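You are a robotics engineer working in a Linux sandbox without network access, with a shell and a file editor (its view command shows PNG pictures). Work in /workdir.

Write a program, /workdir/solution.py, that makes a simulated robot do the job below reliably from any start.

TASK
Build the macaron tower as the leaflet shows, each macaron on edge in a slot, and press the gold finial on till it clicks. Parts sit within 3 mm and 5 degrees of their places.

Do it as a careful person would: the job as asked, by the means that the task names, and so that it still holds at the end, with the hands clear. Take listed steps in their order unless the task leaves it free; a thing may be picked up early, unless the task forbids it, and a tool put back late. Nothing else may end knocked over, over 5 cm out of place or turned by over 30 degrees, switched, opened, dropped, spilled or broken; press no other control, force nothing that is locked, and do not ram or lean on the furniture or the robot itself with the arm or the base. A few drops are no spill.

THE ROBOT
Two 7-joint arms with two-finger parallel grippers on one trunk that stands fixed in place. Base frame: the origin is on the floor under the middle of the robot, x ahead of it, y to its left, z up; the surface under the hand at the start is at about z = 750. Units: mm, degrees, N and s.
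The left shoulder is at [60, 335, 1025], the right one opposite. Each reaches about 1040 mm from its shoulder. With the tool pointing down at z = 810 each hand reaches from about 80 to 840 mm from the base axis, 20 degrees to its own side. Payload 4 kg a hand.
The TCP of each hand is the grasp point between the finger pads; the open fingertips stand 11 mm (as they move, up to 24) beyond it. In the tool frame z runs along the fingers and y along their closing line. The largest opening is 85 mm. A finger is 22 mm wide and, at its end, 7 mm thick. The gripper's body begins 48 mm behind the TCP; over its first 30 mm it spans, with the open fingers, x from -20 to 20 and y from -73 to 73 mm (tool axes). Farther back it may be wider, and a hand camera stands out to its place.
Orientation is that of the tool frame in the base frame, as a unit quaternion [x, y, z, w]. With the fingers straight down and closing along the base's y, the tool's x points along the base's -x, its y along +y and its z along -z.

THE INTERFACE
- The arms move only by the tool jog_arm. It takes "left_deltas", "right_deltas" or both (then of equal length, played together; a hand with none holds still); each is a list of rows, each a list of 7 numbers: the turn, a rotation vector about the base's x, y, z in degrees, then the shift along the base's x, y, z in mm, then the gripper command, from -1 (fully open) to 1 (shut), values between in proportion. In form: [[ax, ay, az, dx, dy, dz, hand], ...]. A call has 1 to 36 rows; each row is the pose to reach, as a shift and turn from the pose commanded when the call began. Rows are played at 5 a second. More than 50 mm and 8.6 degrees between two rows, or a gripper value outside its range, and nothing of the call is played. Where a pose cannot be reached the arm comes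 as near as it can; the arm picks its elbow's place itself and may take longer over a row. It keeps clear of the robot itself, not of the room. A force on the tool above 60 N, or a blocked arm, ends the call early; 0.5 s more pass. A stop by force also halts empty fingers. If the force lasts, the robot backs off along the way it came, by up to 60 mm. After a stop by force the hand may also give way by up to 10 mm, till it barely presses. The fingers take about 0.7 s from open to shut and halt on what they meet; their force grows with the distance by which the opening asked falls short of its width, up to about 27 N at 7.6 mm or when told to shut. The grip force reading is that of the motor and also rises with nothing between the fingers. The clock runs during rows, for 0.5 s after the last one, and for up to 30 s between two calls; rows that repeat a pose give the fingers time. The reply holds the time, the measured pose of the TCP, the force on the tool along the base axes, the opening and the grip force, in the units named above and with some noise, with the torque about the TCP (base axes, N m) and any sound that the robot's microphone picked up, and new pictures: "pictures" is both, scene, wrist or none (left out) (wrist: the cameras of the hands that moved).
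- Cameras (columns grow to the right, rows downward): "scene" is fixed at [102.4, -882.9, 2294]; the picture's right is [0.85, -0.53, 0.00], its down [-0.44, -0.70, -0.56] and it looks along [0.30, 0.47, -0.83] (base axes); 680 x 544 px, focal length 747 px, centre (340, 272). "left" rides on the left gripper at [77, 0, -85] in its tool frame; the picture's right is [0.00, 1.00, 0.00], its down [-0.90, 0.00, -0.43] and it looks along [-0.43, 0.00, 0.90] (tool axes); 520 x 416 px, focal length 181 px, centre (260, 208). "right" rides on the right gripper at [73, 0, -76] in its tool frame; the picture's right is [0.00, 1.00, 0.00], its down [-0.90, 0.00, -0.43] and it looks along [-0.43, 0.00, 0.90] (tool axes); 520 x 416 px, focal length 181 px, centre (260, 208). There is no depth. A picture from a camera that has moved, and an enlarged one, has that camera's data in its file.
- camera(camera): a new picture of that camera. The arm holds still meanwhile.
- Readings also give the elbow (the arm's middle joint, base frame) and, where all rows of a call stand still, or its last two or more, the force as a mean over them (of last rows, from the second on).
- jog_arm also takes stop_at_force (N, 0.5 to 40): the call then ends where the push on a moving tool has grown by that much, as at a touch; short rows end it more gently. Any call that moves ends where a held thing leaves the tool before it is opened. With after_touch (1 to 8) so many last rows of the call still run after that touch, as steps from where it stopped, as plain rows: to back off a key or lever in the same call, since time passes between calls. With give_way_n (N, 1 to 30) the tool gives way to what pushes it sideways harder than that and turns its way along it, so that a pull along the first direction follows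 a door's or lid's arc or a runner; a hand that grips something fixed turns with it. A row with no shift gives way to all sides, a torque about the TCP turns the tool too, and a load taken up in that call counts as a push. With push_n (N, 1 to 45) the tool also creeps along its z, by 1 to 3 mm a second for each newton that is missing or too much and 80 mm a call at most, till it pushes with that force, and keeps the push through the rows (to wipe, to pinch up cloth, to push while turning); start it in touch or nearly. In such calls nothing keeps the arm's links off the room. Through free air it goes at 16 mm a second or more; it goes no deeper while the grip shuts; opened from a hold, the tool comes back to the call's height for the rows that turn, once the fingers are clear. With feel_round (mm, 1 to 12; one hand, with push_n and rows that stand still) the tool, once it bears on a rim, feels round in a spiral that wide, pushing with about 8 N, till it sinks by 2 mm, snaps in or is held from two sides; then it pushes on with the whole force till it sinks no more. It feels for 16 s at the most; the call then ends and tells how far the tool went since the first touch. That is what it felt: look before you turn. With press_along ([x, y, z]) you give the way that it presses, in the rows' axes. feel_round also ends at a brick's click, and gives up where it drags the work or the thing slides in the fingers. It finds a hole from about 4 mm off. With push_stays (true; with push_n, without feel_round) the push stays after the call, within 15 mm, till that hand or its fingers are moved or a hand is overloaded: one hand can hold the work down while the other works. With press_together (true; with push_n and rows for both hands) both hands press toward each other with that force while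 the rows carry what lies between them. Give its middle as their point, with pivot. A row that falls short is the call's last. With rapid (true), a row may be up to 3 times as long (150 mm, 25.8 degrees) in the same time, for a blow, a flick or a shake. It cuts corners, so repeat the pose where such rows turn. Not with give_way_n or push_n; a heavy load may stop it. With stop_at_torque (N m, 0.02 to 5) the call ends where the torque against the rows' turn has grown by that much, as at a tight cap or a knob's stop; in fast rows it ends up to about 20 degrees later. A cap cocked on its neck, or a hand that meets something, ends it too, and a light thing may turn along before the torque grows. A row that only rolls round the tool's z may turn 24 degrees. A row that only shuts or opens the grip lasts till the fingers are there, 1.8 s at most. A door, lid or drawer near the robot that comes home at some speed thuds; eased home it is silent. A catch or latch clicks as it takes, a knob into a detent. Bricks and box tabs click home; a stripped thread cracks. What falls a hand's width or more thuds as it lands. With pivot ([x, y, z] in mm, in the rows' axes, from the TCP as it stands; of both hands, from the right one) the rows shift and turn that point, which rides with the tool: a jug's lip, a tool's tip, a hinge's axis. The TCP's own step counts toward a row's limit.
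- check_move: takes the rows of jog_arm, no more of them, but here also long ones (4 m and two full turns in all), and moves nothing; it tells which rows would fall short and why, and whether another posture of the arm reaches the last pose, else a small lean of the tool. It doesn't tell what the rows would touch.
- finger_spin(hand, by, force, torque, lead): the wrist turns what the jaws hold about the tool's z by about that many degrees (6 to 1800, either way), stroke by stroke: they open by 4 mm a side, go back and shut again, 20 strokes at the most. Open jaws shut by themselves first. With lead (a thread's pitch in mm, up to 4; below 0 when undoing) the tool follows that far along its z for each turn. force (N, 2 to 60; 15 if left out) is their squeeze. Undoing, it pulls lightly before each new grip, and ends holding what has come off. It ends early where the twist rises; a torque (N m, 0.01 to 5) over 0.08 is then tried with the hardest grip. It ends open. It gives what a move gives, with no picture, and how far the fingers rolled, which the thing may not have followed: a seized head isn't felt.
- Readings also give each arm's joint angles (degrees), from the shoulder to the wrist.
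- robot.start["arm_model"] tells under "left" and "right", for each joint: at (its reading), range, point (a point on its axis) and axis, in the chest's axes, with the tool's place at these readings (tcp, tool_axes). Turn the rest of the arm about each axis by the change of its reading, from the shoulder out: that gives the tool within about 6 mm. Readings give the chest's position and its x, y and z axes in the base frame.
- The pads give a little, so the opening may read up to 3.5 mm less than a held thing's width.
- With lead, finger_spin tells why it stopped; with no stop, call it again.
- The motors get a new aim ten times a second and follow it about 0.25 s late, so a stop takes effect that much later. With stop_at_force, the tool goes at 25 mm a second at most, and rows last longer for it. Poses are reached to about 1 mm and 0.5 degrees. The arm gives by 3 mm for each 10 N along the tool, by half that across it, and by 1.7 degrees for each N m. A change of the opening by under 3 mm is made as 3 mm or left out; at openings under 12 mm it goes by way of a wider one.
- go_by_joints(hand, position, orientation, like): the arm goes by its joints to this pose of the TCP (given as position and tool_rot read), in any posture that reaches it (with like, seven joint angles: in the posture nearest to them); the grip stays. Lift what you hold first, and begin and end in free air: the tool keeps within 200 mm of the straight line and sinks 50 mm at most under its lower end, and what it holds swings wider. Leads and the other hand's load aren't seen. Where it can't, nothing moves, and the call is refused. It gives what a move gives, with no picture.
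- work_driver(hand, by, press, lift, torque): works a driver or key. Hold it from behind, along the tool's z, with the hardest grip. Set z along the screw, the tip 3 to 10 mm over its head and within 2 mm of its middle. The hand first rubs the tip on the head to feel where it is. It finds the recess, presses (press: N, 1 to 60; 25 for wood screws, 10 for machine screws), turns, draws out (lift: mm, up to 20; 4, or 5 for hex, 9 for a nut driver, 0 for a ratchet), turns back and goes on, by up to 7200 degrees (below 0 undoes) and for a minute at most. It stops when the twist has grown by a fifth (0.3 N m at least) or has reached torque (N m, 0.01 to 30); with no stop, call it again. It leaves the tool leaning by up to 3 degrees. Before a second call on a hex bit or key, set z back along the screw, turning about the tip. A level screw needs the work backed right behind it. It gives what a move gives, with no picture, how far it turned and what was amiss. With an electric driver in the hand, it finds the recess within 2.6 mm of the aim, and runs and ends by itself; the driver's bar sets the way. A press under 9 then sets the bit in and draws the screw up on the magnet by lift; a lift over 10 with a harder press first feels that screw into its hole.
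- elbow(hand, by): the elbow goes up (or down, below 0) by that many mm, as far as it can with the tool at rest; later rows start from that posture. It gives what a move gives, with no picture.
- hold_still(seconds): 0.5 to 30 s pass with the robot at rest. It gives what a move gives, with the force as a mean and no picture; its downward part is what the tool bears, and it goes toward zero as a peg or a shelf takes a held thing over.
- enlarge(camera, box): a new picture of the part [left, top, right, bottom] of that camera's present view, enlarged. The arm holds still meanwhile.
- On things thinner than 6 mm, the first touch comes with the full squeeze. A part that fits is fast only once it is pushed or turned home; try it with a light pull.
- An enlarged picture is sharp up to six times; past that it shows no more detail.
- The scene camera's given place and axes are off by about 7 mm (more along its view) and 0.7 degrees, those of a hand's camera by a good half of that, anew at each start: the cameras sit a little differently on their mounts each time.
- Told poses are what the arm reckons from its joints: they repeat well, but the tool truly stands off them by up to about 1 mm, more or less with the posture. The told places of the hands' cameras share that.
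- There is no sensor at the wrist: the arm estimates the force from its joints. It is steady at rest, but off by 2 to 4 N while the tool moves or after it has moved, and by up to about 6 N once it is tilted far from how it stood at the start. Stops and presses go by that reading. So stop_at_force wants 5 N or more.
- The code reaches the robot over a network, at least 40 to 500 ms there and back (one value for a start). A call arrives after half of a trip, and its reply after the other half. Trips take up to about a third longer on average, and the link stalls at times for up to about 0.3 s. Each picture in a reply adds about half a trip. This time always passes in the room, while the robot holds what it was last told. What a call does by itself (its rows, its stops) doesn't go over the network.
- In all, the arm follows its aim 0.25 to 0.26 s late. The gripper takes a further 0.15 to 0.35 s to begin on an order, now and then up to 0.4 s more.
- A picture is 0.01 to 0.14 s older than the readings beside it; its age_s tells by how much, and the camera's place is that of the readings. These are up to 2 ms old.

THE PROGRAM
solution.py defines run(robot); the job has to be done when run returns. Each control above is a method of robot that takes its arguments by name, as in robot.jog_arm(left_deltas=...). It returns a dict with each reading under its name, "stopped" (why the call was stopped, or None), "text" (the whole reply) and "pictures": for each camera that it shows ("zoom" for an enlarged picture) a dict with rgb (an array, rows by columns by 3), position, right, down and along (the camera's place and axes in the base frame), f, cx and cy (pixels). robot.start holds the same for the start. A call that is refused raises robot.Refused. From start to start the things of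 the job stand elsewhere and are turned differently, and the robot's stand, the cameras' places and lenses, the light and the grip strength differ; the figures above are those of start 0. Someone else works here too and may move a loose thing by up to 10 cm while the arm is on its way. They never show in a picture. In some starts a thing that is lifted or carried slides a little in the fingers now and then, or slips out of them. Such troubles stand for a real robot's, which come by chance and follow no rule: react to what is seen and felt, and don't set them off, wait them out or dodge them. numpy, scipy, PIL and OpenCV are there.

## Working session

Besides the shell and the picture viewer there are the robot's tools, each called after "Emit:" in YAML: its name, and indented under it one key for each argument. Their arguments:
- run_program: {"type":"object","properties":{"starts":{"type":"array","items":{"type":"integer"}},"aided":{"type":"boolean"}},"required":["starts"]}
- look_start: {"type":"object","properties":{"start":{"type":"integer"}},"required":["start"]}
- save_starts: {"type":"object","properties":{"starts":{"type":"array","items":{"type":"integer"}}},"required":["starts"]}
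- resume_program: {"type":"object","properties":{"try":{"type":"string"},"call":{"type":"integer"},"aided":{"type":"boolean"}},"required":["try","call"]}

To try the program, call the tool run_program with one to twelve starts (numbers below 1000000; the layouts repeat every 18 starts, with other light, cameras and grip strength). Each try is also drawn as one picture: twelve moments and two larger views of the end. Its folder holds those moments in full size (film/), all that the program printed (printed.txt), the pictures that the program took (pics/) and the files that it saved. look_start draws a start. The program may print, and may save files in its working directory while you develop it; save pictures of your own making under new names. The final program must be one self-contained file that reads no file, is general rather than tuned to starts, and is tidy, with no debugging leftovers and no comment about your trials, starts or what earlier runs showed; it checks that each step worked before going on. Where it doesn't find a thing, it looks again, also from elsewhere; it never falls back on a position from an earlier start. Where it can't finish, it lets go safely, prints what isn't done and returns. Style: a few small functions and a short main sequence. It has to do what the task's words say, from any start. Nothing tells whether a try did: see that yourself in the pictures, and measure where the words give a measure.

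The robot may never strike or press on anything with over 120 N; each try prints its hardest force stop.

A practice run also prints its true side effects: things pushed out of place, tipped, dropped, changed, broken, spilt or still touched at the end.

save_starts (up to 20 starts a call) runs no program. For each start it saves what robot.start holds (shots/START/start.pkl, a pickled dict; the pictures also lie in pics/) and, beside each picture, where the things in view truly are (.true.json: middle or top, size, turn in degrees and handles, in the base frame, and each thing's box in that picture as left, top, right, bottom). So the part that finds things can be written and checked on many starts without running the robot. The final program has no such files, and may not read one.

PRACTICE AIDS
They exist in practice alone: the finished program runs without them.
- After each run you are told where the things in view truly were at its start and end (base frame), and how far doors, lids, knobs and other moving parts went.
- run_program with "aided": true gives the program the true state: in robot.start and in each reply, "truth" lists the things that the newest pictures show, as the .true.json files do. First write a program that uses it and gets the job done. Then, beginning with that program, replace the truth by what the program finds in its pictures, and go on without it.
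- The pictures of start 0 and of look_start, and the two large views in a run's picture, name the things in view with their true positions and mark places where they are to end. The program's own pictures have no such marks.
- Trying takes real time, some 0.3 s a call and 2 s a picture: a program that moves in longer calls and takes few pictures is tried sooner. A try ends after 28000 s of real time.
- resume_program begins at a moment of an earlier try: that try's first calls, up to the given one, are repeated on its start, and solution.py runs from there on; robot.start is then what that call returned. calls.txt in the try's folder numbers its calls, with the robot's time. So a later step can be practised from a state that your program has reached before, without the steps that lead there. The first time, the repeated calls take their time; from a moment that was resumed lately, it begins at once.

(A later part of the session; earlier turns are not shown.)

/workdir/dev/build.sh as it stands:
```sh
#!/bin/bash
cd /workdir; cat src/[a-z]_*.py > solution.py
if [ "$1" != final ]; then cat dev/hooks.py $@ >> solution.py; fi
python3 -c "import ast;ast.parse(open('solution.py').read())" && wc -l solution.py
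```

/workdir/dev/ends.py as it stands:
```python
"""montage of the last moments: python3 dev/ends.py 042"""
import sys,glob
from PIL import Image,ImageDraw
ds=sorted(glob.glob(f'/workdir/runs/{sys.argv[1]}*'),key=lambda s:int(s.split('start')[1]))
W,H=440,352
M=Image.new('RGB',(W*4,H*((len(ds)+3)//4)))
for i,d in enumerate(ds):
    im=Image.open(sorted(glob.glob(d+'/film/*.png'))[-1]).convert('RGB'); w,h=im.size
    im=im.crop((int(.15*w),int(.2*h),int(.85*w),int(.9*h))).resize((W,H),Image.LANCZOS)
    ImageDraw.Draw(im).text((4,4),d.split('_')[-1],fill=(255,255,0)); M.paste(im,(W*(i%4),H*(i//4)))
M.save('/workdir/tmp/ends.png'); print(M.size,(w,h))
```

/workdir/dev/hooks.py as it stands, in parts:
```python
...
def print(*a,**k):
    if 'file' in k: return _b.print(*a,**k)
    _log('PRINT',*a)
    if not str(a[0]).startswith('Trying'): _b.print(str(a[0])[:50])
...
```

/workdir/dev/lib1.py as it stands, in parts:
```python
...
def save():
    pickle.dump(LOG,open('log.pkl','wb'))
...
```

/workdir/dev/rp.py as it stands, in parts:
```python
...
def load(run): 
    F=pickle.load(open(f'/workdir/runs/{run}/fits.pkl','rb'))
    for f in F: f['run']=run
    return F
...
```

```bash
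cd /workdir && cat dev/rp.py; sed -n 583,598p runs/042_start105/calls.txt | cut -c1-150; ls runs/042_start105/pics | grep png | awk -F_ '$1>600 && $1<660' | tr '\n' ' '; cat runs/042_start105/pics/$(ls runs/042_start105/pics | grep json | tail -1) | head -c 600
```

```text
exec(open('/workdir/dev/t1.py').read())
from PIL import Image
KINDS={k.name:k for k in LEAFLET}
def load(run): 
    F=pickle.load(open(f'/workdir/runs/{run}/fits.pkl','rb'))
    for f in F: f['run']=run
    return F
def hidden(f):
    h=[apply(f['tool'],box(*s)) for s in hand_boxes(f['gap'],f['gap'])[:6]]+[apply(f['tool'],box((-40,24),(-45,45),(-75,-45)))]
    if f['held'] and f['masked']: h+=[apply(f['tool']@f['held'][1],b) for b in KINDS[f['held'][0]].solids]
    return h
IDX={}
def key(c): return tuple(np.r_[c['position'],c['cx'],c['cy'],c['f']])
def mk(f):
    import json
    if f['run'] not in IDX: IDX[f['run']]={key(json.load(open(j))):j[:-4]+'png' for j in glob.glob(f"/workdir/runs/{f['run']}/pics/*.json") if 'scene' not in j and 'true' not in j}
    K=min(IDX[f['run']],key=lambda k:np.abs(np.array(k)-key(f['picture'])).sum())
    rgb=np.array(Image.open(IDX[f['run']][K]).convert('RGB'))
    return View(dict(f['picture'],rgb=rgb),f['eye'],f['grey'],hidden(f)),rgb
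def show(fs,cols=3,scale=1,refit=False,maps=None):
    ims=[]
    for f in fs:
        v,rgb=mk(f); k=KINDS[f['kind']]; T,s=fit(v,k,f['guess'],f['spreads'],f['axes']) if refit else (f['pose'],f['share'])
        ims.append(draw(v,k,T,rgb,f"{f['run'][4:]} #{f['n']} {f['who']} {s:.2f}"))
        if maps: ims.append(np.dstack([np.uint8(np.clip(v.maps[k.colour],0,1)*255)]*3))
    savegrid(ims,cols,scale=scale)
if __name__=='__main__' and len(sys.argv)>2:
    F=load(sys.argv[1]); show([f for f in F if f['who']!='wide' and str(f['n']) in sys.argv[2].split(',')],int(sys.argv[3]) if len(sys.argv)>3 else 3,maps=len(sys.argv)>4)
583 822.0 s jog_arm
584 823.6 s jog_arm
585 824.0 s camera
586 824.5 s enlarge
587 826.8 s jog_arm
588 828.7 s jog_arm
589 831.6 s jog_arm
590 833.4 s jog_arm
591 835.1 s jog_arm
592 837.7 s jog_arm
593 841.3 s go_by_joints
594 841.6 s camera
595 842.1 s enlarge
596 843.1 s camera
597 843.6 s enlarge
598 844.1 s enlarge
601_zoom.png 608_left.png 609_zoom.png 612_left.png 613_zoom.png 614_left.png 615_zoom.png 618_left.png 619_zoom.png 625_left.png 626_zoom.png 632_right.png 633_zoom.png 642_right.png 643_zoom.png 644_right.png 645_zoom.png 646_zoom.png 647_zoom.png 648_zoom.png 649_zoom.png 652_left.png 653_zoom.png 654_zoom.png 655_zoom.png 656_zoom.png 657_zoom.png 658_zoom.png 659_zoom.png {"position": [616.3, 3.9, 1157.5], "right": [0.5775, -0.8163, 0.008], "down": [-0.7612, -0.535, 0.3665], "along": [-0.2949, -0.2177, -0.9304], "f": 1080.5, "cx": 245.1, "cy": 551.7, "age_s": 0.08}
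```

```bash
cd /workdir && python3 - <<'E'
import glob,json
from PIL import Image,ImageDraw
def pics(run):
    calls=[l.split() for l in open(f'runs/{run}/calls.txt') if l.strip() and l.split()[0].isdigit()]
    cs=[int(c[0]) for c in calls if c[3] in('camera','enlarge')]
    ps=sorted([p for p in glob.glob(f'runs/{run}/pics/*.png') if not p.split('/')[-1].startswith('000')],key=lambda p:int(p.split('/')[-1].split('_')[0]))
    print(len(cs),len(ps)); return dict(zip(cs,ps))
M=Image.new('RGB',(520*3,416*2))
for r,(run,ns) in enumerate((('042_start105',(585,594,639)),('042_start110',(600,610,666)))):
    P=pics(run)
    for c,n in enumerate(ns):
        im=Image.open(P[n]).convert('RGB').resize((520,416)); j=json.load(open(P[n][:-3]+'json'))
        ImageDraw.Draw(im).text((4,4),f"{run} #{n} {P[n].split('/')[-1]} {j['position']}",fill=(255,255,0)); M.paste(im,(520*c,416*r))
M.save('tmp/a.png')
E
```

```text
361 361
366 366
```

View /workdir/tmp/a.png

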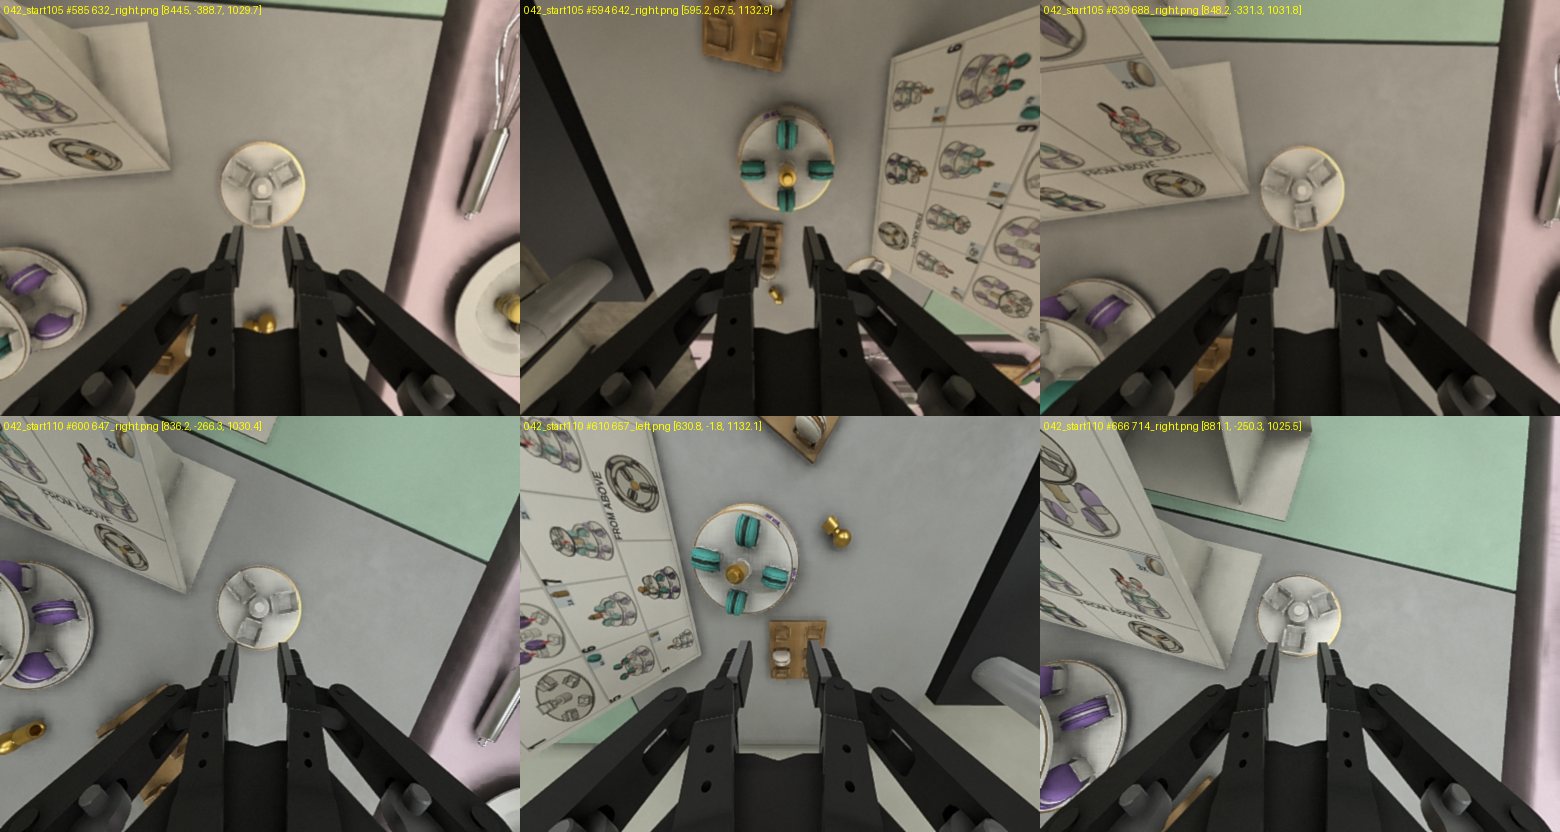

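Emit:
run_program:
  starts: [112,113,114,115,116,117,1018,2019,3020,4021,5022,6023]

```text
start 112: the program ran to its end; ended at 1324 s after 814 calls; force stops 0; side effects: none; picture: runs/043_start112/film.png
truly, at the start (base frame, mm): tower base middle [574.0, -3.0, 773.0], turned -100.0 degrees; tower column middle [739.0, 282.0, 776.0], turned -176.0 degrees; large tier middle [815.0, 93.0, 768.0], turned -79.0 degrees; tower column middle [676.0, -419.0, 776.0], turned 96.0 degrees; small tier middle [798.0, -327.0, 768.0], turned -75.0 degrees; purple macaron middle [594.0, 298.0, 780.0], turned -7.0 degrees; purple macaron middle [566.0, -221.0, 780.0], turned -2.0 degrees; purple macaron middle [653.0, 174.0, 780.0], turned -7.0 degrees; purple macaron middle [642.0, -165.0, 780.0], turned -2.0 degrees; purple macaron middle [580.0, 183.0, 780.0], turned -7.0 degrees; teal macaron middle [640.0, -223.0, 780.0], turned -2.0 degrees; teal macaron middle [587.0, 241.0, 780.0], turned -7.0 degrees; teal macaron middle [668.0, 289.0, 780.0], turned -7.0 degrees; teal macaron middle [564.0, -278.0, 780.0], turned -2.0 degrees; white macaron middle [568.0, -163.0, 780.0], turned -2.0 degrees; white macaron middle [660.0, 231.0, 780.0], turned -7.0 degrees
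truly, at the end (base frame, mm): tower base middle [574.0, -3.0, 773.0], turned -100.0 degrees; large tier middle [575.0, -4.0, 842.0], turned -100.0 degrees; small tier middle [574.0, -3.0, 906.0], turned 21.0 degrees; purple macaron middle [541.0, -66.0, 784.0], turned 62.0 degrees; purple macaron middle [504.0, 9.0, 784.0], turned -10.0 degrees; purple macaron middle [622.0, -53.0, 784.0], turned -46.0 degrees; teal macaron middle [566.0, -57.0, 848.0], turned 80.0 degrees; teal macaron middle [522.0, 5.0, 848.0], turned -10.0 degrees; teal macaron middle [629.0, -14.0, 848.0], turned -10.0 degrees; white macaron middle [600.0, 29.0, 912.0], turned 51.0 degrees; white macaron middle [589.0, -42.0, 912.0], turned -69.0 degrees; white macaron middle [534.0, 2.0, 912.0], turned -10.0 degrees; tower finial middle [574.0, -3.0, 941.0], turned -47.0 degrees; macaron rack middle [603.0, -223.0, 763.0], turned -92.0 degrees; macaron rack middle [624.0, 236.0, 763.0], turned -97.0 degrees
The tower is built.

start 113: the program ran to its end; ended at 1011 s after 789 calls; force stops 0; side effects: none; picture: runs/043_start113/film.png
truly, at the start (base frame, mm): tower base middle [649.0, 0.0, 773.0], turned -86.0 degrees; tower column middle [478.0, 115.0, 776.0], turned 92.0 degrees; large tier middle [807.0, 357.0, 768.0], turned 156.0 degrees; tower column middle [727.0, -179.0, 776.0], turned -166.0 degrees; small tier middle [774.0, -359.0, 768.0], turned 1.0 degrees; purple macaron middle [569.0, 290.0, 780.0], turned -10.0 degrees; purple macaron middle [464.0, -243.0, 780.0], turned 18.0 degrees; purple macaron middle [621.0, 163.0, 780.0], turned -10.0 degrees; purple macaron middle [516.0, -165.0, 780.0], turned 18.0 degrees; purple macaron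 middle [548.0, 176.0, 780.0], turned -10.0 degrees; teal macaron middle [534.0, -221.0, 780.0], turned 18.0 degrees; teal macaron middle [558.0, 233.0, 780.0], turned -10.0 degrees; teal macaron middle [642.0, 277.0, 780.0], turned -10.0 degrees; teal macaron middle [481.0, -298.0, 780.0], turned 18.0 degrees; white macaron middle [446.0, -188.0, 780.0], turned 18.0 degrees; white macaron middle [631.0, 220.0, 780.0], turned -10.0 degrees
truly, at the end (base frame, mm): tower base middle [649.0, 0.0, 773.0], turned -86.0 degrees; large tier middle [650.0, 1.0, 842.0], turned 94.0 degrees; small tier middle [651.0, 1.0, 906.0], turned 34.0 degrees; purple macaron middle [633.0, -66.0, 784.0], turned 76.0 degrees; purple macaron middle [580.0, -4.0, 784.0], turned 3.0 degrees; purple macaron middle [708.0, -36.0, 784.0], turned -32.0 degrees; white macaron middle [609.0, -1.0, 912.0], turned 5.0 degrees; white macaron middle [674.0, -32.0, 912.0], turned -56.0 degrees; white macaron middle [668.0, 39.0, 912.0], turned 64.0 degrees; tower finial middle [651.0, 1.0, 941.0], turned -93.0 degrees; macaron rack middle [499.0, -232.0, 763.0], turned -72.0 degrees; macaron rack middle [595.0, 227.0, 763.0], turned -100.0 degrees
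The tower is built.

start 114: the program ran to its end; ended at 947 s after 861 calls; force stops 0; side effects: none; picture: runs/043_start114/film.png
truly, at the start (base frame, mm): tower base middle [654.0, 44.0, 773.0], turned -91.0 degrees; tower column middle [480.0, 49.0, 776.0], turned -98.0 degrees; large tier middle [778.0, 384.0, 768.0], turned 99.0 degrees; tower column middle [386.0, -331.0, 776.0], turned -59.0 degrees; small tier middle [740.0, -155.0, 768.0], turned -94.0 degrees; purple macaron middle [480.0, 328.0, 780.0], turned -18.0 degrees; purple macaron middle [499.0, -172.0, 780.0], turned -4.0 degrees; purple macaron middle [514.0, 195.0, 780.0], turned -18.0 degrees; purple macaron middle [577.0, -119.0, 780.0], turned -4.0 degrees; purple macaron middle [444.0, 218.0, 780.0], turned -18.0 degrees; teal macaron middle [573.0, -177.0, 780.0], turned -4.0 degrees; teal macaron middle [462.0, 273.0, 780.0], turned -18.0 degrees; teal macaron middle [550.0, 305.0, 780.0], turned -18.0 degrees; teal macaron middle [495.0, -230.0, 780.0], turned -4.0 degrees; white macaron middle [503.0, -114.0, 780.0], turned -4.0 degrees; white macaron middle [532.0, 250.0, 780.0], turned -18.0 degrees
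truly, at the end (base frame, mm): tower base middle [654.0, 44.0, 773.0], turned -91.0 degrees; large tier middle [654.0, 44.0, 842.0], turned 88.0 degrees; small tier middle [655.0, 44.0, 906.0], turned -89.0 degrees; purple macaron middle [709.0, 3.0, 784.0], turned -37.0 degrees; purple macaron middle [631.0, -21.0, 784.0], turned 71.0 degrees; purple macaron middle [585.0, 44.0, 784.0], turned 0.0 degrees; teal macaron middle [708.0, 41.0, 848.0], turned -2.0 degrees; teal macaron middle [653.0, -9.0, 848.0], turned 88.0 degrees; white macaron middle [616.0, 44.0, 912.0], turned 1.0 degrees; white macaron middle [674.0, 11.0, 912.0], turned -59.0 degrees; white macaron middle [673.0, 78.0, 912.0], turned 61.0 degrees; tower finial middle [655.0, 44.0, 941.0], turned 0.0 degrees; macaron rack middle [496.0, 259.0, 763.0], turned -108.0 degrees; macaron rack middle [536.0, -174.0, 763.0], turned -94.0 degrees
Trying again: the large tier slipped out of the fingers.
The tower is built.

start 115: the program ran to its end; ended at 979 s after 799 calls; force stops 0; side effects: none; picture: runs/043_start115/film.png
truly, at the start (base frame, mm): tower base middle [612.0, -49.0, 773.0], turned -89.0 degrees; tower column middle [528.0, 335.0, 776.0], turned -113.0 degrees; large tier middle [801.0, 275.0, 768.0], turned -24.0 degrees; tower column middle [698.0, -550.0, 776.0], turned 13.0 degrees; small tier middle [828.0, -391.0, 768.0], turned -135.0 degrees; purple macaron middle [532.0, 230.0, 780.0], turned -10.0 degrees; purple macaron middle [451.0, -298.0, 780.0], turned 34.0 degrees; purple macaron middle [584.0, 103.0, 780.0], turned -10.0 degrees; purple macaron middle [480.0, -208.0, 780.0], turned 34.0 degrees; purple macaron middle [512.0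, 116.0, 780.0], turned -10.0 degrees; teal macaron middle [513.0, -256.0, 780.0], turned 34.0 degrees; teal macaron middle [522.0, 173.0, 780.0], turned -10.0 degrees; teal macaron middle [605.0, 217.0, 780.0], turned -10.0 degrees; teal macaron middle [484.0, -346.0, 780.0], turned 34.0 degrees; white macaron middle [419.0, -250.0, 780.0], turned 34.0 degrees; white macaron middle [595.0, 160.0, 780.0], turned -10.0 degrees
truly, at the end (base frame, mm): tower base middle [612.0, -49.0, 773.0], turned -89.0 degrees; large tier middle [612.0, -49.0, 842.0], turned -88.0 degrees; small tier middle [613.0, -50.0, 906.0], turned -88.0 degrees; purple macaron middle [542.0, -50.0, 784.0], turned 1.0 degrees; purple macaron middle [592.0, -116.0, 784.0], turned 74.0 degrees; purple macaron middle [668.0, -88.0, 784.0], turned -35.0 degrees; teal macaron middle [560.0, -52.0, 848.0], turned 2.0 degrees; teal macaron middle [615.0, -103.0, 848.0], turned 93.0 degrees; white macaron middle [574.0, -51.0, 912.0], turned 2.0 degrees; white macaron middle [633.0, -83.0, 912.0], turned -58.0 degrees; white macaron middle [633.0, -14.0, 912.0], turned 62.0 degrees; tower finial middle [613.0, -50.0, 941.0], turned -80.0 degrees; macaron rack middle [482.0, -277.0, 763.0], turned -56.0 degrees; macaron rack middle [558.0, 166.0, 763.0], turned -100.0 degrees
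The tower is built.

start 116: the program ran to its end; ended at 992 s after 791 calls; force stops 0; side effects: none; picture: runs/043_start116/film.png
truly, at the start (base frame, mm): tower base middle [701.0, 37.0, 773.0], turned 82.0 degrees; tower column middle [410.0, 263.0, 776.0], turned -82.0 degrees; large tier middle [586.0, 476.0, 768.0], turned 12.0 degrees; tower column middle [592.0, -204.0, 776.0], turned -41.0 degrees; small tier middle [884.0, -275.0, 768.0], turned 98.0 degrees; purple macaron middle [536.0, 310.0, 780.0], turned 13.0 degrees; purple macaron middle [453.0, -69.0, 780.0], turned 9.0 degrees; purple macaron middle [635.0, 214.0, 780.0], turned 13.0 degrees; purple macaron middle [517.0, 0.0, 780.0], turned 9.0 degrees; purple macaron middle [563.0, 197.0, 780.0], turned 13.0 degrees; teal macaron middle [526.0, -58.0, 780.0], turned 9.0 degrees; teal macaron middle [550.0, 254.0, 780.0], turned 13.0 degrees; teal macaron middle [608.0, 327.0, 780.0], turned 13.0 degrees; teal macaron middle [462.0, -127.0, 780.0], turned 9.0 degrees; white macaron middle [444.0, -12.0, 780.0], turned 9.0 degrees; white macaron middle [622.0, 271.0, 780.0], turned 13.0 degrees
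truly, at the end (base frame, mm): tower base middle [701.0, 37.0, 773.0], turned 82.0 degrees; large tier middle [701.0, 37.0, 842.0], turned -63.0 degrees; small tier middle [701.0, 38.0, 906.0], turned 176.0 degrees; purple macaron middle [640.0, 6.0, 784.0], turned 28.0 degrees; purple macaron middle [652.0, 85.0, 784.0], turned -45.0 degrees; purple macaron middle [731.0, 100.0, 784.0], turned 64.0 degrees; purple macaron middle [712.0, -32.0, 784.0], turned -80.0 degrees; teal macaron middle [654.0, 13.0, 848.0], turned 27.0 degrees; teal macaron middle [676.0, 84.0, 848.0], turned -63.0 degrees; teal macaron middle [725.0, -10.0, 848.0], turned -63.0 degrees; teal macaron middle [748.0, 62.0, 848.0], turned 27.0 degrees; white macaron middle [704.0, 79.0, 912.0], turned 86.0 degrees; white macaron middle [733.0, 17.0, 912.0], turned -34.0 degrees; white macaron middle [666.0, 22.0, 912.0], turned 26.0 degrees; tower finial middle [701.0, 38.0, 941.0], turned 93.0 degrees; macaron rack middle [586.0, 262.0, 763.0], turned -77.0 degrees
The tower is built.

start 117: the program ran to its end; ended at 1026 s after 814 calls; force stops 0; side effects: none; picture: runs/043_start117/film.png
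truly, at the start (base frame, mm): tower base middle [595.0, -15.0, 773.0], turned 88.0 degrees; tower column middle [687.0, 387.0, 776.0], turned -25.0 degrees; large tier middle [865.0, 343.0, 768.0], turned -82.0 degrees; tower column middle [489.0, -381.0, 776.0], turned 93.0 degrees; small tier middle [769.0, -319.0, 768.0], turned 5.0 degrees; purple macaron middle [572.0, 286.0, 780.0], turned 4.0 degrees; purple macaron middle [527.0, -257.0, 780.0], turned -5.0 degrees; purple macaron middle [653.0, 175.0, 780.0], turned 4.0 degrees; purple macaron middle [606.0, -206.0, 780.0], turned -5.0 degrees; purple macaron middle [579.0, 170.0, 780.0], turned 4.0 degrees; teal macaron middle [601.0, -264.0, 780.0], turned -5.0 degrees; teal macaron middle [575.0, 228.0, 780.0], turned 4.0 degrees; teal macaron middle [645.0, 291.0, 780.0], turned 4.0 degrees; teal macaron middle [522.0, -315.0, 780.0], turned -5.0 degrees; white macaron middle [533.0, -199.0, 780.0], turned -5.0 degrees; white macaron middle [649.0, 233.0, 780.0], turned 4.0 degrees
truly, at the end (base frame, mm): tower base middle [595.0, -15.0, 773.0], turned 88.0 degrees; large tier middle [595.0, -16.0, 842.0], turned -146.0 degrees; tower column middle [595.0, -15.0, 874.0], turned 61.0 degrees; small tier middle [596.0, -15.0, 906.0], turned 64.0 degrees; purple macaron middle [540.0, 28.0, 784.0], turned -38.0 degrees; purple macaron middle [614.0, -82.0, 784.0], turned 105.0 degrees; purple macaron middle [536.0, -54.0, 784.0], turned 33.0 degrees; purple macaron middle [664.0, -19.0, 784.0], turned -2.0 degrees; teal macaron middle [551.0, -45.0, 848.0], turned 35.0 degrees; teal macaron middle [624.0, -60.0, 848.0], turned -56.0 degrees; teal macaron middle [566.0, 28.0, 848.0], turned -56.0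 degrees; white macaron middle [632.0, -33.0, 912.0], turned -26.0 degrees; white macaron middle [593.0, 24.0, 912.0], turned -86.0 degrees; white macaron middle [563.0, -36.0, 912.0], turned 34.0 degrees; tower finial middle [596.0, -15.0, 941.0], turned -73.0 degrees; macaron rack middle [564.0, -261.0, 763.0], turned -95.0 degrees
The tower is built.

start 1018: the program ran to its end; ended at 1006 s after 824 calls; force stops 0; side effects: none; picture: runs/043_start1018/film.png
truly, at the start (base frame, mm): tower base middle [722.0, 45.0, 773.0], turned -94.0 degrees; tower column middle [639.0, 414.0, 776.0], turned 11.0 degrees; large tier middle [834.0, 386.0, 768.0], turned -86.0 degrees; tower column middle [592.0, -365.0, 776.0], turned -100.0 degrees; small tier middle [850.0, -330.0, 768.0], turned -143.0 degrees; purple macaron middle [554.0, 308.0, 780.0], turned 15.0 degrees; purple macaron middle [554.0, -213.0, 780.0], turned -3.0 degrees; purple macaron middle [655.0, 215.0, 780.0], turned 15.0 degrees; purple macaron middle [630.0, -159.0, 780.0], turned -3.0 degrees; purple macaron middle [584.0, 196.0, 780.0], turned 15.0 degrees; teal macaron middle [628.0, -217.0, 780.0], turned -3.0 degrees; teal macaron middle [569.0, 252.0, 780.0], turned 15.0 degrees; teal macaron middle [625.0, 327.0, 780.0], turned 15.0 degrees; teal macaron middle [551.0, -271.0, 780.0], turned -3.0 degrees; white macaron middle [556.0, -155.0, 780.0], turned -3.0 degrees; white macaron middle [640.0, 271.0, 780.0], turned 15.0 degrees
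truly, at the end (base frame, mm): tower base middle [722.0, 45.0, 773.0], turned -94.0 degrees; large tier middle [723.0, 46.0, 842.0], turned -93.0 degrees; tower column middle [723.0, 46.0, 874.0], turned 70.0 degrees; small tier middle [723.0, 45.0, 906.0], turned -92.0 degrees; purple macaron middle [653.0, 50.0, 784.0], turned -4.0 degrees; purple macaron middle [782.0, 83.0, 784.0], turned 32.0 degrees; purple macaron middle [775.0, 1.0, 784.0], turned -40.0 degrees; purple macaron middle [695.0, -21.0, 784.0], turned 68.0 degrees; purple macaron middle [706.0, 112.0, 784.0], turned -76.0 degrees; teal macaron middle [719.0, -9.0, 848.0], turned 86.0 degrees; teal macaron middle [776.0, 43.0, 848.0], turned -3.0 degrees; teal macaron middle [726.0, 100.0, 848.0], turned -93.0 degrees; teal macaron middle [667.0, 48.0, 848.0], turned -3.0 degrees; white macaron middle [745.0, 81.0, 912.0], turned 58.0 degrees; white macaron middle [742.0, 11.0, 912.0], turned -62.0 degrees; white macaron middle [682.0, 47.0, 912.0], turned -2.0 degrees
The tower is built.

start 2019: the program ran to its end; ended at 1531 s after 985 calls; force stops 0; side effects: none; picture: runs/043_start2019/film.png
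truly, at the start (base frame, mm): tower base middle [625.0, -61.0, 773.0], turned 93.0 degrees; tower column middle [508.0, 101.0, 776.0], turned 44.0 degrees; large tier middle [876.0, 292.0, 768.0], turned -11.0 degrees; tower column middle [502.0, -448.0, 776.0], turned -142.0 degrees; small tier middle [684.0, -271.0, 768.0], turned 75.0 degrees; purple macaron middle [598.0, 213.0, 780.0], turned -3.0 degrees; purple macaron middle [456.0, -290.0, 780.0], turned 4.0 degrees; purple macaron middle [667.0, 93.0, 780.0], turned -3.0 degrees; purple macaron middle [526.0, -227.0, 780.0], turned 4.0 degrees; purple macaron middle [593.0, 97.0, 780.0], turned -3.0 degrees; teal macaron middle [530.0, -285.0, 780.0], turned 4.0 degrees; teal macaron middle [595.0, 155.0, 780.0], turned -3.0 degrees; teal macaron middle [672.0, 209.0, 780.0], turned -3.0 degrees; teal macaron middle [461.0, -348.0, 780.0], turned 4.0 degrees; white macaron middle [452.0, -232.0, 780.0], turned 4.0 degrees; white macaron middle [669.0, 151.0, 780.0], turned -3.0 degrees
truly, at the end (base frame, mm): tower base middle [625.0, -61.0, 773.0], turned 93.0 degrees; large tier middle [625.0, -61.0, 842.0], turned -123.0 degrees; small tier middle [625.0, -61.0, 906.0], turned 117.0 degrees; purple macaron middle [566.0, -23.0, 784.0], turned -33.0 degrees; purple macaron middle [693.0, -58.0, 784.0], turned 3.0 degrees; purple macaron middle [642.0, 5.0, 784.0], turned -105.0 degrees; purple macaron middle [571.0, -106.0, 784.0], turned 40.0 degrees; purple macaron middle [649.0, -125.0, 784.0], turned -69.0 degrees; teal macaron middle [596.0, -106.0, 848.0], turned 58.0 degrees; teal macaron middle [670.0, -89.0, 848.0], turned -33.0 degrees; teal macaron middle [581.0, -33.0, 848.0],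 turned -33.0 degrees; teal macaron middle [653.0, -17.0, 848.0], turned 58.0 degrees; white macaron middle [660.0, -43.0, 912.0], turned 27.0 degrees; white macaron middle [593.0, -40.0, 912.0], turned -33.0 degrees; white macaron middle [622.0, -100.0, 912.0], turned 87.0 degrees; tower finial middle [625.0, -61.0, 941.0], turned 82.0 degrees
Trying again: the column slipped out of the fingers.
Trying again: the white macaron is not where it was.
The tower is built.

start 3020: the program ran to its end; ended at 1385 s after 1093 calls; force stops 0; side effects: none; picture: runs/043_start3020/film.png
truly, at the start (base frame, mm): tower base middle [689.0, 98.0, 773.0], turned -92.0 degrees; tower column middle [466.0, 397.0, 776.0], turned -176.0 degrees; large tier middle [795.0, 369.0, 768.0], turned -93.0 degrees; tower column middle [809.0, -108.0, 776.0], turned 68.0 degrees; small tier middle [859.0, -227.0, 768.0], turned 166.0 degrees; purple macaron middle [550.0, 361.0, 780.0], turned 0.0 degrees; purple macaron middle [545.0, -119.0, 780.0], turned -33.0 degrees; purple macaron middle [623.0, 244.0, 780.0], turned 0.0 degrees; purple macaron middle [639.0, -111.0, 780.0], turned -33.0 degrees; purple macaron middle [549.0, 245.0, 780.0], turned 0.0 degrees; teal macaron middle [607.0, -159.0, 780.0], turned -33.0 degrees; teal macaron middle [549.0, 303.0, 780.0], turned 0.0 degrees; teal macaron middle [624.0, 360.0, 780.0], turned 0.0 degrees; teal macaron middle [513.0, -167.0, 780.0], turned -33.0 degrees; white macaron middle [577.0, -70.0, 780.0], turned -33.0 degrees; white macaron middle [623.0, 302.0, 780.0], turned 0.0 degrees
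truly, at the end (base frame, mm): tower base middle [689.0, 98.0, 773.0], turned -92.0 degrees; large tier middle [690.0, 99.0, 842.0], turned -91.0 degrees; small tier middle [690.0, 99.0, 906.0], turned 150.0 degrees; purple macaron middle [619.0, 100.0, 784.0], turned -2.0 degrees; purple macaron middle [744.0, 57.0, 784.0], turned -38.0 degrees; purple macaron middle [666.0, 33.0, 784.0], turned 71.0 degrees; purple macaron middle [669.0, 164.0, 784.0], turned -73.0 degrees; teal macaron middle [689.0, 44.0, 848.0], turned 88.0 degrees; teal macaron middle [691.0, 151.0, 848.0], turned -90.0 degrees; teal macaron middle [635.0, 99.0, 848.0], turned -1.0 degrees; white macaron middle [649.0, 98.0, 912.0], turned 0.0 degrees; white macaron middle [711.0, 63.0, 912.0], turned -60.0 degrees; white macaron middle [710.0, 133.0, 912.0], turned 60.0 degrees; tower finial middle [690.0, 99.0, 941.0], turned 166.0 degrees; macaron rack middle [586.0, 302.0, 763.0], turned -90.0 degrees; macaron rack middle [575.0, -140.0, 763.0], turned -124.0 degrees
Trying again: the column slipped out of the fingers.
Trying again: the column slipped out of the fingers.
Trying again: the column slipped out of the fingers.
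The tower is built.

start 4021: the program ran to its end; ended at 1332 s after 829 calls; force stops 0; side effects: none; picture: runs/043_start4021/film.png
truly, at the start (base frame, mm): tower base middle [612.0, -49.0, 773.0], turned -89.0 degrees; tower column middle [528.0, 335.0, 776.0], turned -113.0 degrees; large tier middle [801.0, 275.0, 768.0], turned -24.0 degrees; tower column middle [698.0, -550.0, 776.0], turned 13.0 degrees; small tier middle [828.0, -391.0, 768.0], turned -135.0 degrees; purple macaron middle [532.0, 230.0, 780.0], turned -10.0 degrees; purple macaron middle [451.0, -298.0, 780.0], turned 34.0 degrees; purple macaron middle [584.0, 103.0, 780.0], turned -10.0 degrees; purple macaron middle [480.0, -208.0, 780.0], turned 34.0 degrees; purple macaron middle [512.0, 116.0, 780.0], turned -10.0 degrees; teal macaron middle [513.0, -256.0, 780.0], turned 34.0 degrees; teal macaron middle [522.0, 173.0, 780.0], turned -10.0 degrees; teal macaron middle [605.0, 217.0, 780.0], turned -10.0 degrees; teal macaron middle [484.0, -346.0, 780.0], turned 34.0 degrees; white macaron middle [419.0, -250.0, 780.0], turned 34.0 degrees; white macaron middle [595.0, 160.0, 780.0], turned -10.0 degrees
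truly, at the end (base frame, mm): tower base middle [612.0, -49.0, 773.0], turned -89.0 degrees; tower column middle [613.0, -49.0, 874.0], turned 145.0 degrees; large tier middle [613.0, -49.0, 842.0], turned -89.0 degrees; small tier middle [613.0, -49.0, 906.0], turned -89.0 degrees; purple macaron middle [542.0, -51.0, 784.0], turned 2.0 degrees; purple macaron middle [592.0, -115.0, 784.0], turned 73.0 degrees; purple macaron middle [668.0, -88.0, 784.0], turned -35.0 degrees; teal macaron middle [668.0, -48.0, 848.0], turned 1.0 degrees; teal macaron middle [560.0, -51.0, 848.0], turned 2.0 degrees; teal macaron middle [614.0, -103.0, 848.0], turned 92.0 degrees; white macaron middle [574.0, -49.0, 912.0], turned 2.0 degrees; white macaron middle [633.0, -82.0, 912.0], turned -59.0 degrees; white macaron middle [634.0, -13.0, 912.0], turned 61.0 degrees; tower finial middle [613.0, -49.0, 941.0], turned -80.0 degrees; macaron rack middle [482.0, -277.0, 763.0], turned -56.0 degrees; macaron rack middle [558.0, 166.0, 763.0], turned -100.0 degrees
The tower is built.

start 5022: the program ran to its end; ended at 1057 s after 856 calls; force stops 0; side effects: none; picture: runs/043_start5022/film.png
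truly, at the start (base frame, mm): tower base middle [640.0, -13.0, 773.0], turned -80.0 degrees; tower column middle [435.0, 233.0, 776.0], turned -134.0 degrees; large tier middle [768.0, 252.0, 768.0], turned -90.0 degrees; tower column middle [521.0, -397.0, 776.0], turned -154.0 degrees; small tier middle [753.0, -338.0, 768.0], turned -76.0 degrees; purple macaron middle [559.0, 274.0, 780.0], turned 3.0 degrees; purple macaron middle [483.0, -258.0, 780.0], turned 11.0 degrees; purple macaron middle [639.0, 162.0, 780.0], turned 3.0 degrees; purple macaron middle [545.0, -187.0, 780.0], turned 11.0 degrees; purple macaron middle [565.0, 158.0, 780.0], turned 3.0 degrees; teal macaron middle [556.0, -244.0, 780.0], turned 11.0 degrees; teal macaron middle [562.0, 216.0, 780.0], turned 3.0 degrees; teal macaron middle [633.0, 278.0, 780.0], turned 3.0 degrees; teal macaron middle [494.0, -315.0, 780.0], turned 11.0 degrees; white macaron middle [473.0, -201.0, 780.0], turned 11.0 degrees; white macaron middle [636.0, 220.0, 780.0], turned 3.0 degrees
truly, at the end (base frame, mm): tower base middle [640.0, -13.0, 773.0], turned -80.0 degrees; large tier middle [640.0, -14.0, 842.0], turned -82.0 degrees; small tier middle [641.0, -14.0, 906.0], turned -79.0 degrees; purple macaron middle [687.0, 36.0, 784.0], turned 46.0 degrees; purple macaron middle [607.0, 49.0, 784.0], turned -63.0 degrees; purple macaron middle [570.0, -26.0, 784.0], turned 10.0 degrees; teal macaron middle [588.0, -22.0, 848.0], turned 9.0 degrees; teal macaron middle [633.0, 39.0, 848.0], turned -81.0 degrees; white macaron middle [603.0, -22.0, 912.0], turned 11.0 degrees; white macaron middle [668.0, -45.0, 912.0], turned -49.0 degrees; white macaron middle [653.0, 23.0, 912.0], turned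 71.0 degrees; tower finial middle [641.0, -14.0, 941.0], turned -146.0 degrees; macaron rack middle [520.0, -251.0, 763.0], turned -79.0 degrees; macaron rack middle [599.0, 218.0, 763.0], turned -87.0 degrees
Trying again: the finial slipped out of the fingers.
The tower is built.

start 6023: the program ran to its end; ended at 1508 s after 933 calls; force stops 0; side effects: none; picture: runs/043_start6023/film.png
truly, at the start (base frame, mm): tower base middle [696.0, 36.0, 773.0], turned -92.0 degrees; tower column middle [815.0, 423.0, 776.0], turned -82.0 degrees; large tier middle [857.0, 292.0, 768.0], turned -89.0 degrees; tower column middle [666.0, -437.0, 776.0], turned 85.0 degrees; small tier middle [867.0, -319.0, 768.0], turned 2.0 degrees; purple macaron middle [644.0, 343.0, 780.0], turned -10.0 degrees; purple macaron middle [653.0, -180.0, 780.0], turned 0.0 degrees; purple macaron middle [697.0, 216.0, 780.0], turned -10.0 degrees; purple macaron middle [727.0, -122.0, 780.0], turned 0.0 degrees; purple macaron middle [624.0, 229.0, 780.0], turned -10.0 degrees; teal macaron middle [727.0, -180.0, 780.0], turned 0.0 degrees; teal macaron middle [634.0, 286.0, 780.0], turned -10.0 degrees; teal macaron middle [717.0, 331.0, 780.0], turned -10.0 degrees; teal macaron middle [653.0, -238.0, 780.0], turned 0.0 degrees; white macaron middle [653.0, -122.0, 780.0], turned 0.0 degrees; white macaron middle [707.0, 273.0, 780.0], turned -10.0 degrees
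truly, at the end (base frame, mm): tower base middle [696.0, 36.0, 773.0], turned -92.0 degrees; tower column middle [696.0, 38.0, 874.0], turned 145.0 degrees; large tier middle [696.0, 37.0, 842.0], turned -92.0 degrees; small tier middle [771.0, -122.0, 786.0], turned 19.0 degrees; purple macaron middle [749.0, -7.0, 784.0], turned -38.0 degrees; purple macaron middle [672.0, -28.0, 784.0], turned 70.0 degrees; purple macaron middle [627.0, 38.0, 784.0], turned -2.0 degrees; teal macaron middle [695.0, -18.0, 848.0], turned 88.0 degrees; teal macaron middle [749.0, 36.0, 848.0], turned -2.0 degrees; teal macaron middle [698.0, 90.0, 848.0], turned -92.0 degrees; teal macaron middle [643.0, 40.0, 848.0], turned -2.0 degrees; white macaron middle [653.0, -123.0, 780.0], turned 0.0 degrees; white macaron middle [707.0, 273.0, 780.0], turned -10.0 degrees; white macaron middle [727.0, -238.0, 780.0], turned 0.0 degrees; tower finial middle [552.0, -293.0, 765.0], turned 171.0 degrees
Trying again: the small tier slipped out of the fingers.
Trying again: no small tier is in sight and within reach.
Trying again: no small tier is in sight and within reach.
Trying again: no small tier is in sight and within reach.
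Trying again: no small tier is in sight and within reach.
Trying again: no small tier is in sight and within reach.
Trying again: no small tier is in sight and within reach.
Stopped: no small tier is in sight and within reach. Not done: set the small tier, set the white macaron, set the white macaron, set the white macaron, set the finial, press the finial home.
```

View /workdir/runs/043_start6023/film.png

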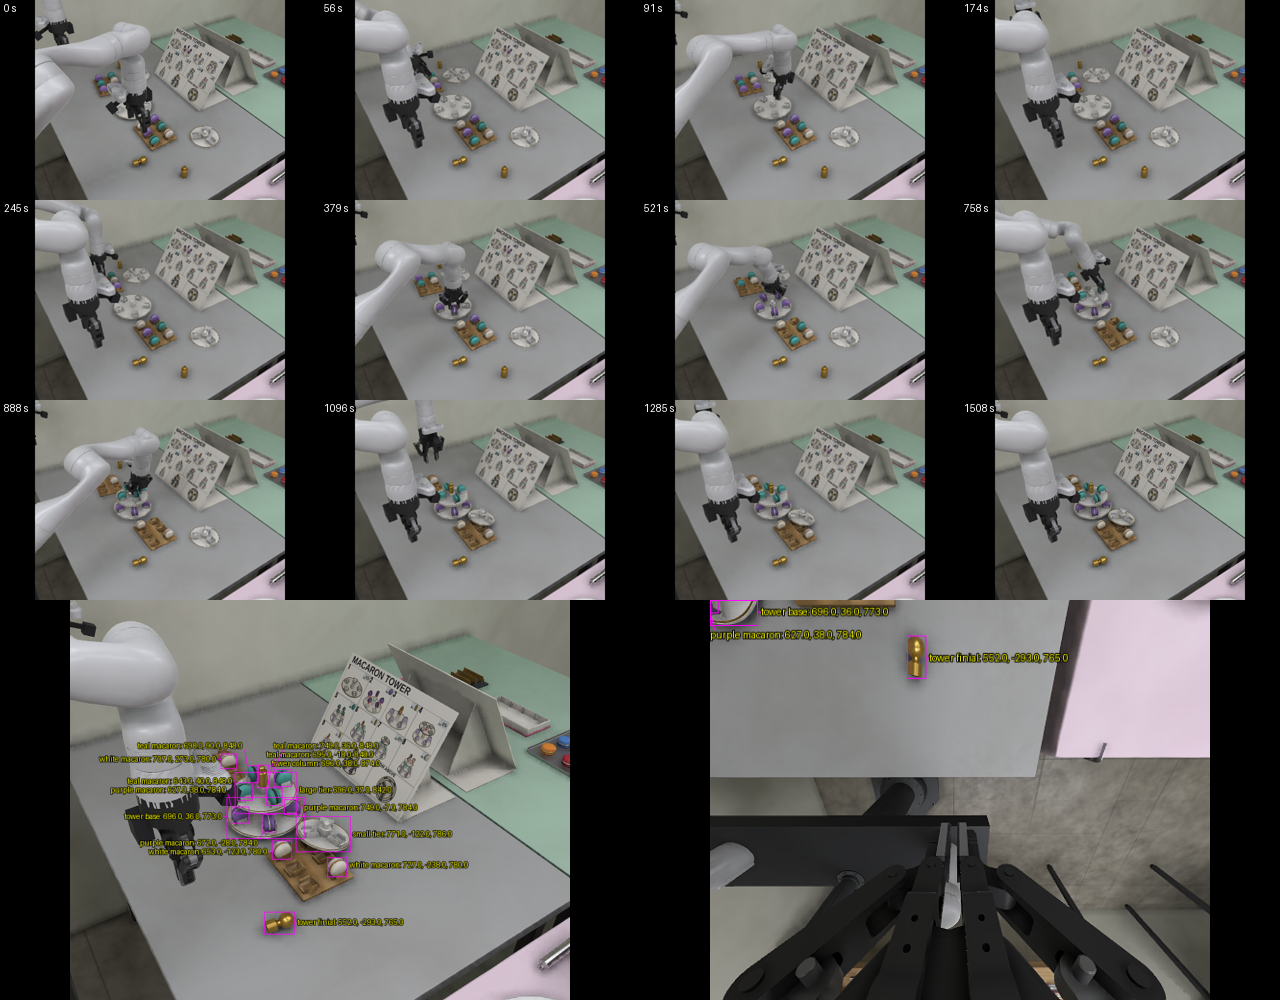

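```bash
cd /workdir && python3 dev/ends.py 043; cat runs/043_start6023/calls.txt | awk '$4!="enlarge" && $4!="hold_still" && $1>540 && $1<720 {printf "%s:%s ", $1, substr($4,1,3)}' | fold -w 220
```

```text
(1760, 1056) (640, 400)
541:cam 543:jog 544:jog 545:cam 547:jog 548:jog 549:jog 550:jog 551:jog 552:cam 554:cam 556:go_ 557:go_ 558:jog 559:jog 560:cam 562:jog 563:jog 564:jog 565:jog 566:jog 567:cam 569:jog 570:jog 571:jog 572:cam 574:cam 576:
jog 577:jog 578:cam 580:jog 581:jog 582:jog 583:jog 584:jog 585:cam 587:jog 588:go_ 589:go_ 590:jog 591:jog 592:cam 594:jog 595:jog 596:jog 597:jog 598:jog 599:cam 601:jog 602:go_ 607:cam 609:go_ 610:go_ 611:cam 613:cam 
619:go_ 620:cam 632:go_ 633:cam 644:go_ 645:go_ 646:cam 651:go_ 652:cam 655:go_ 656:go_ 657:cam 659:go_ 660:cam 662:go_ 663:cam 665:go_ 666:cam 668:cam 674:go_ 675:cam 686:go_ 687:cam 698:go_ 699:go_ 700:cam 705:go_ 706:
cam 709:go_ 710:go_ 711:cam 713:go_ 714:cam 716:go_ 717:cam 719:go_ 
```

View /workdir/tmp/ends.png

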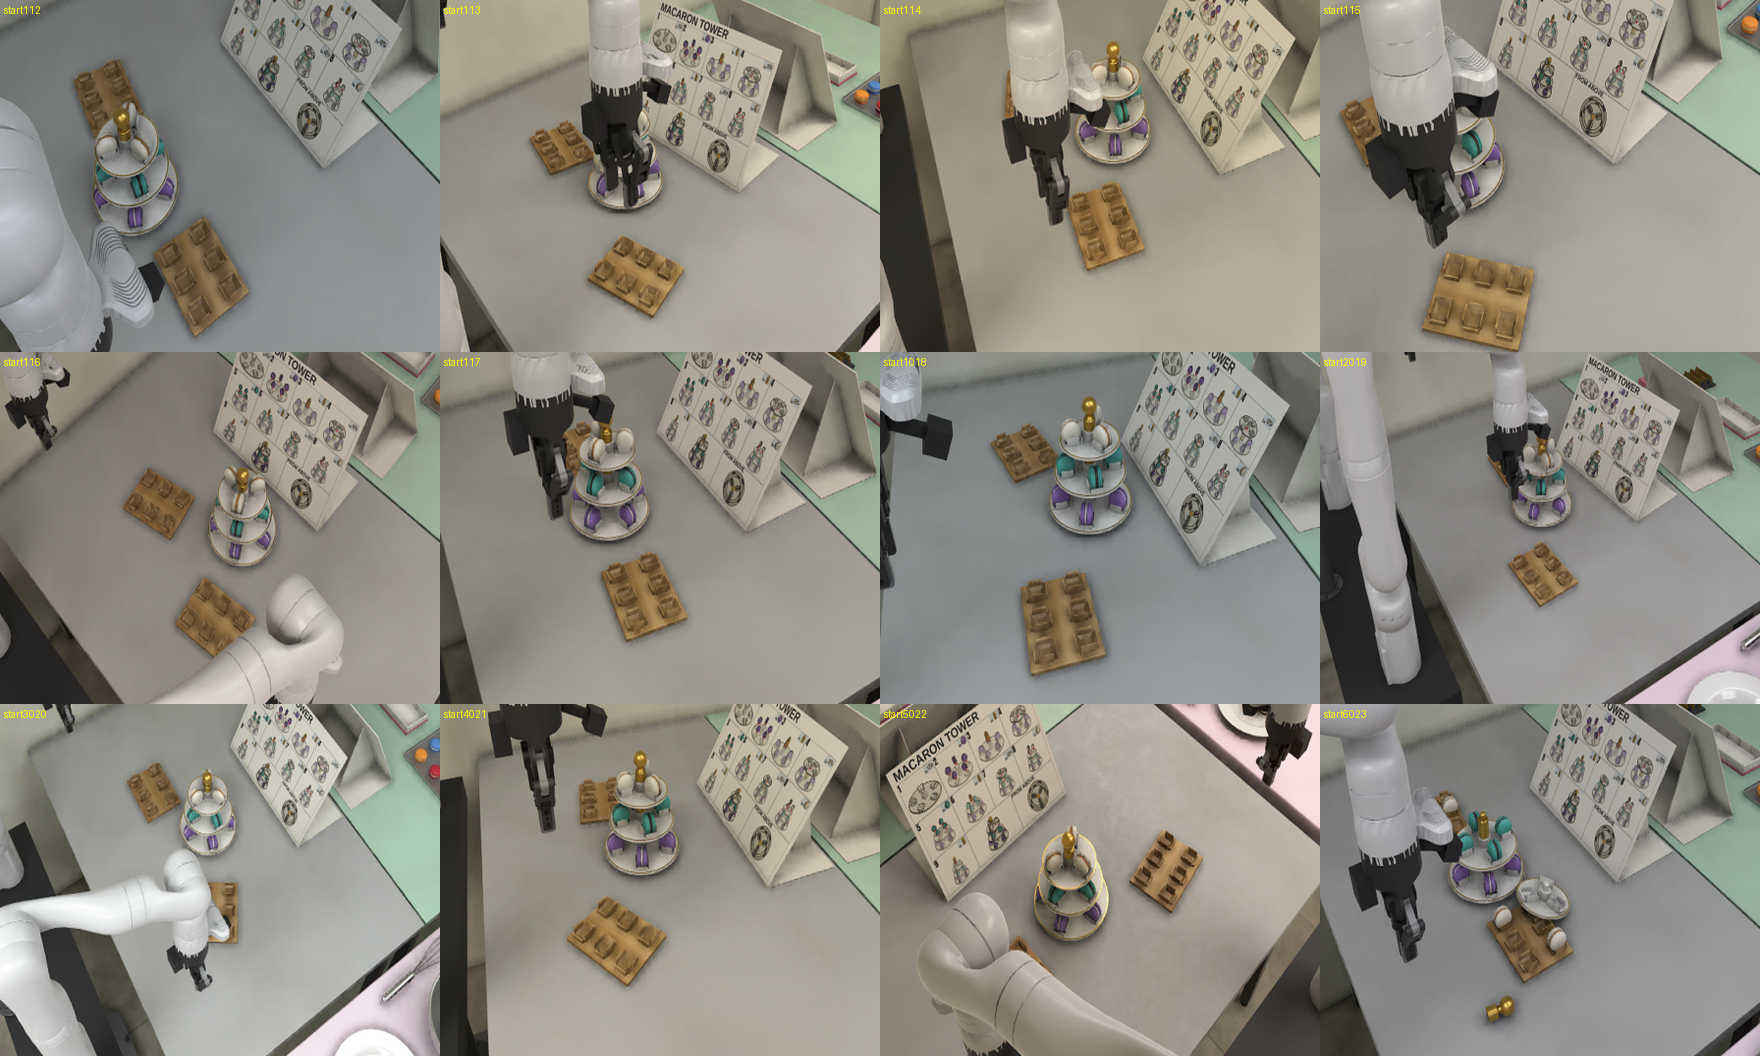

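```bash
cd /workdir && dev/build.sh
```

```text
1266 solution.py
```

Emit:
run_program:
  starts: [6023]
  aided: true

```text
start 6023: the program ran to its end; ended at 1429 s after 856 calls; force stops 0; side effects: none; picture: runs/044_start6023/film.png
truly, at the start (base frame, mm): tower base middle [696.0, 36.0, 773.0], turned -92.0 degrees; tower column middle [815.0, 423.0, 776.0], turned -82.0 degrees; large tier middle [857.0, 292.0, 768.0], turned -89.0 degrees; tower column middle [666.0, -437.0, 776.0], turned 85.0 degrees; small tier middle [867.0, -319.0, 768.0], turned 2.0 degrees; purple macaron middle [644.0, 343.0, 780.0], turned -10.0 degrees; purple macaron middle [653.0, -180.0, 780.0], turned 0.0 degrees; purple macaron middle [697.0, 216.0, 780.0], turned -10.0 degrees; purple macaron middle [727.0, -122.0, 780.0], turned 0.0 degrees; purple macaron middle [624.0, 229.0, 780.0], turned -10.0 degrees; teal macaron middle [727.0, -180.0, 780.0], turned 0.0 degrees; teal macaron middle [634.0, 286.0, 780.0], turned -10.0 degrees; teal macaron middle [717.0, 331.0, 780.0], turned -10.0 degrees; teal macaron middle [653.0, -238.0, 780.0], turned 0.0 degrees; white macaron middle [653.0, -122.0, 780.0], turned 0.0 degrees; white macaron middle [707.0, 273.0, 780.0], turned -10.0 degrees
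truly, at the end (base frame, mm): tower base middle [696.0, 36.0, 773.0], turned -92.0 degrees; large tier middle [696.0, 35.0, 842.0], turned -93.0 degrees; small tier middle [697.0, 36.0, 906.0], turned 28.0 degrees; purple macaron middle [627.0, 39.0, 784.0], turned -2.0 degrees; purple macaron middle [671.0, -28.0, 784.0], turned 70.0 degrees; purple macaron middle [749.0, -7.0, 784.0], turned -38.0 degrees; purple macaron middle [754.0, 75.0, 784.0], turned 33.0 degrees; purple macaron middle [677.0, 102.0, 784.0], turned -74.0 degrees; teal macaron middle [693.0, -20.0, 848.0], turned 87.0 degrees; teal macaron middle [749.0, 32.0, 848.0], turned -3.0 degrees; teal macaron middle [700.0, 91.0, 848.0], turned 87.0 degrees; teal macaron middle [644.0, 39.0, 848.0], turned -3.0 degrees; white macaron middle [656.0, 38.0, 912.0], turned -2.0 degrees; white macaron middle [715.0, 2.0, 912.0], turned -62.0 degrees; white macaron middle [718.0, 71.0, 912.0], turned 58.0 degrees; tower finial middle [697.0, 36.0, 941.0], turned 13.0 degrees
The tower is built.
```

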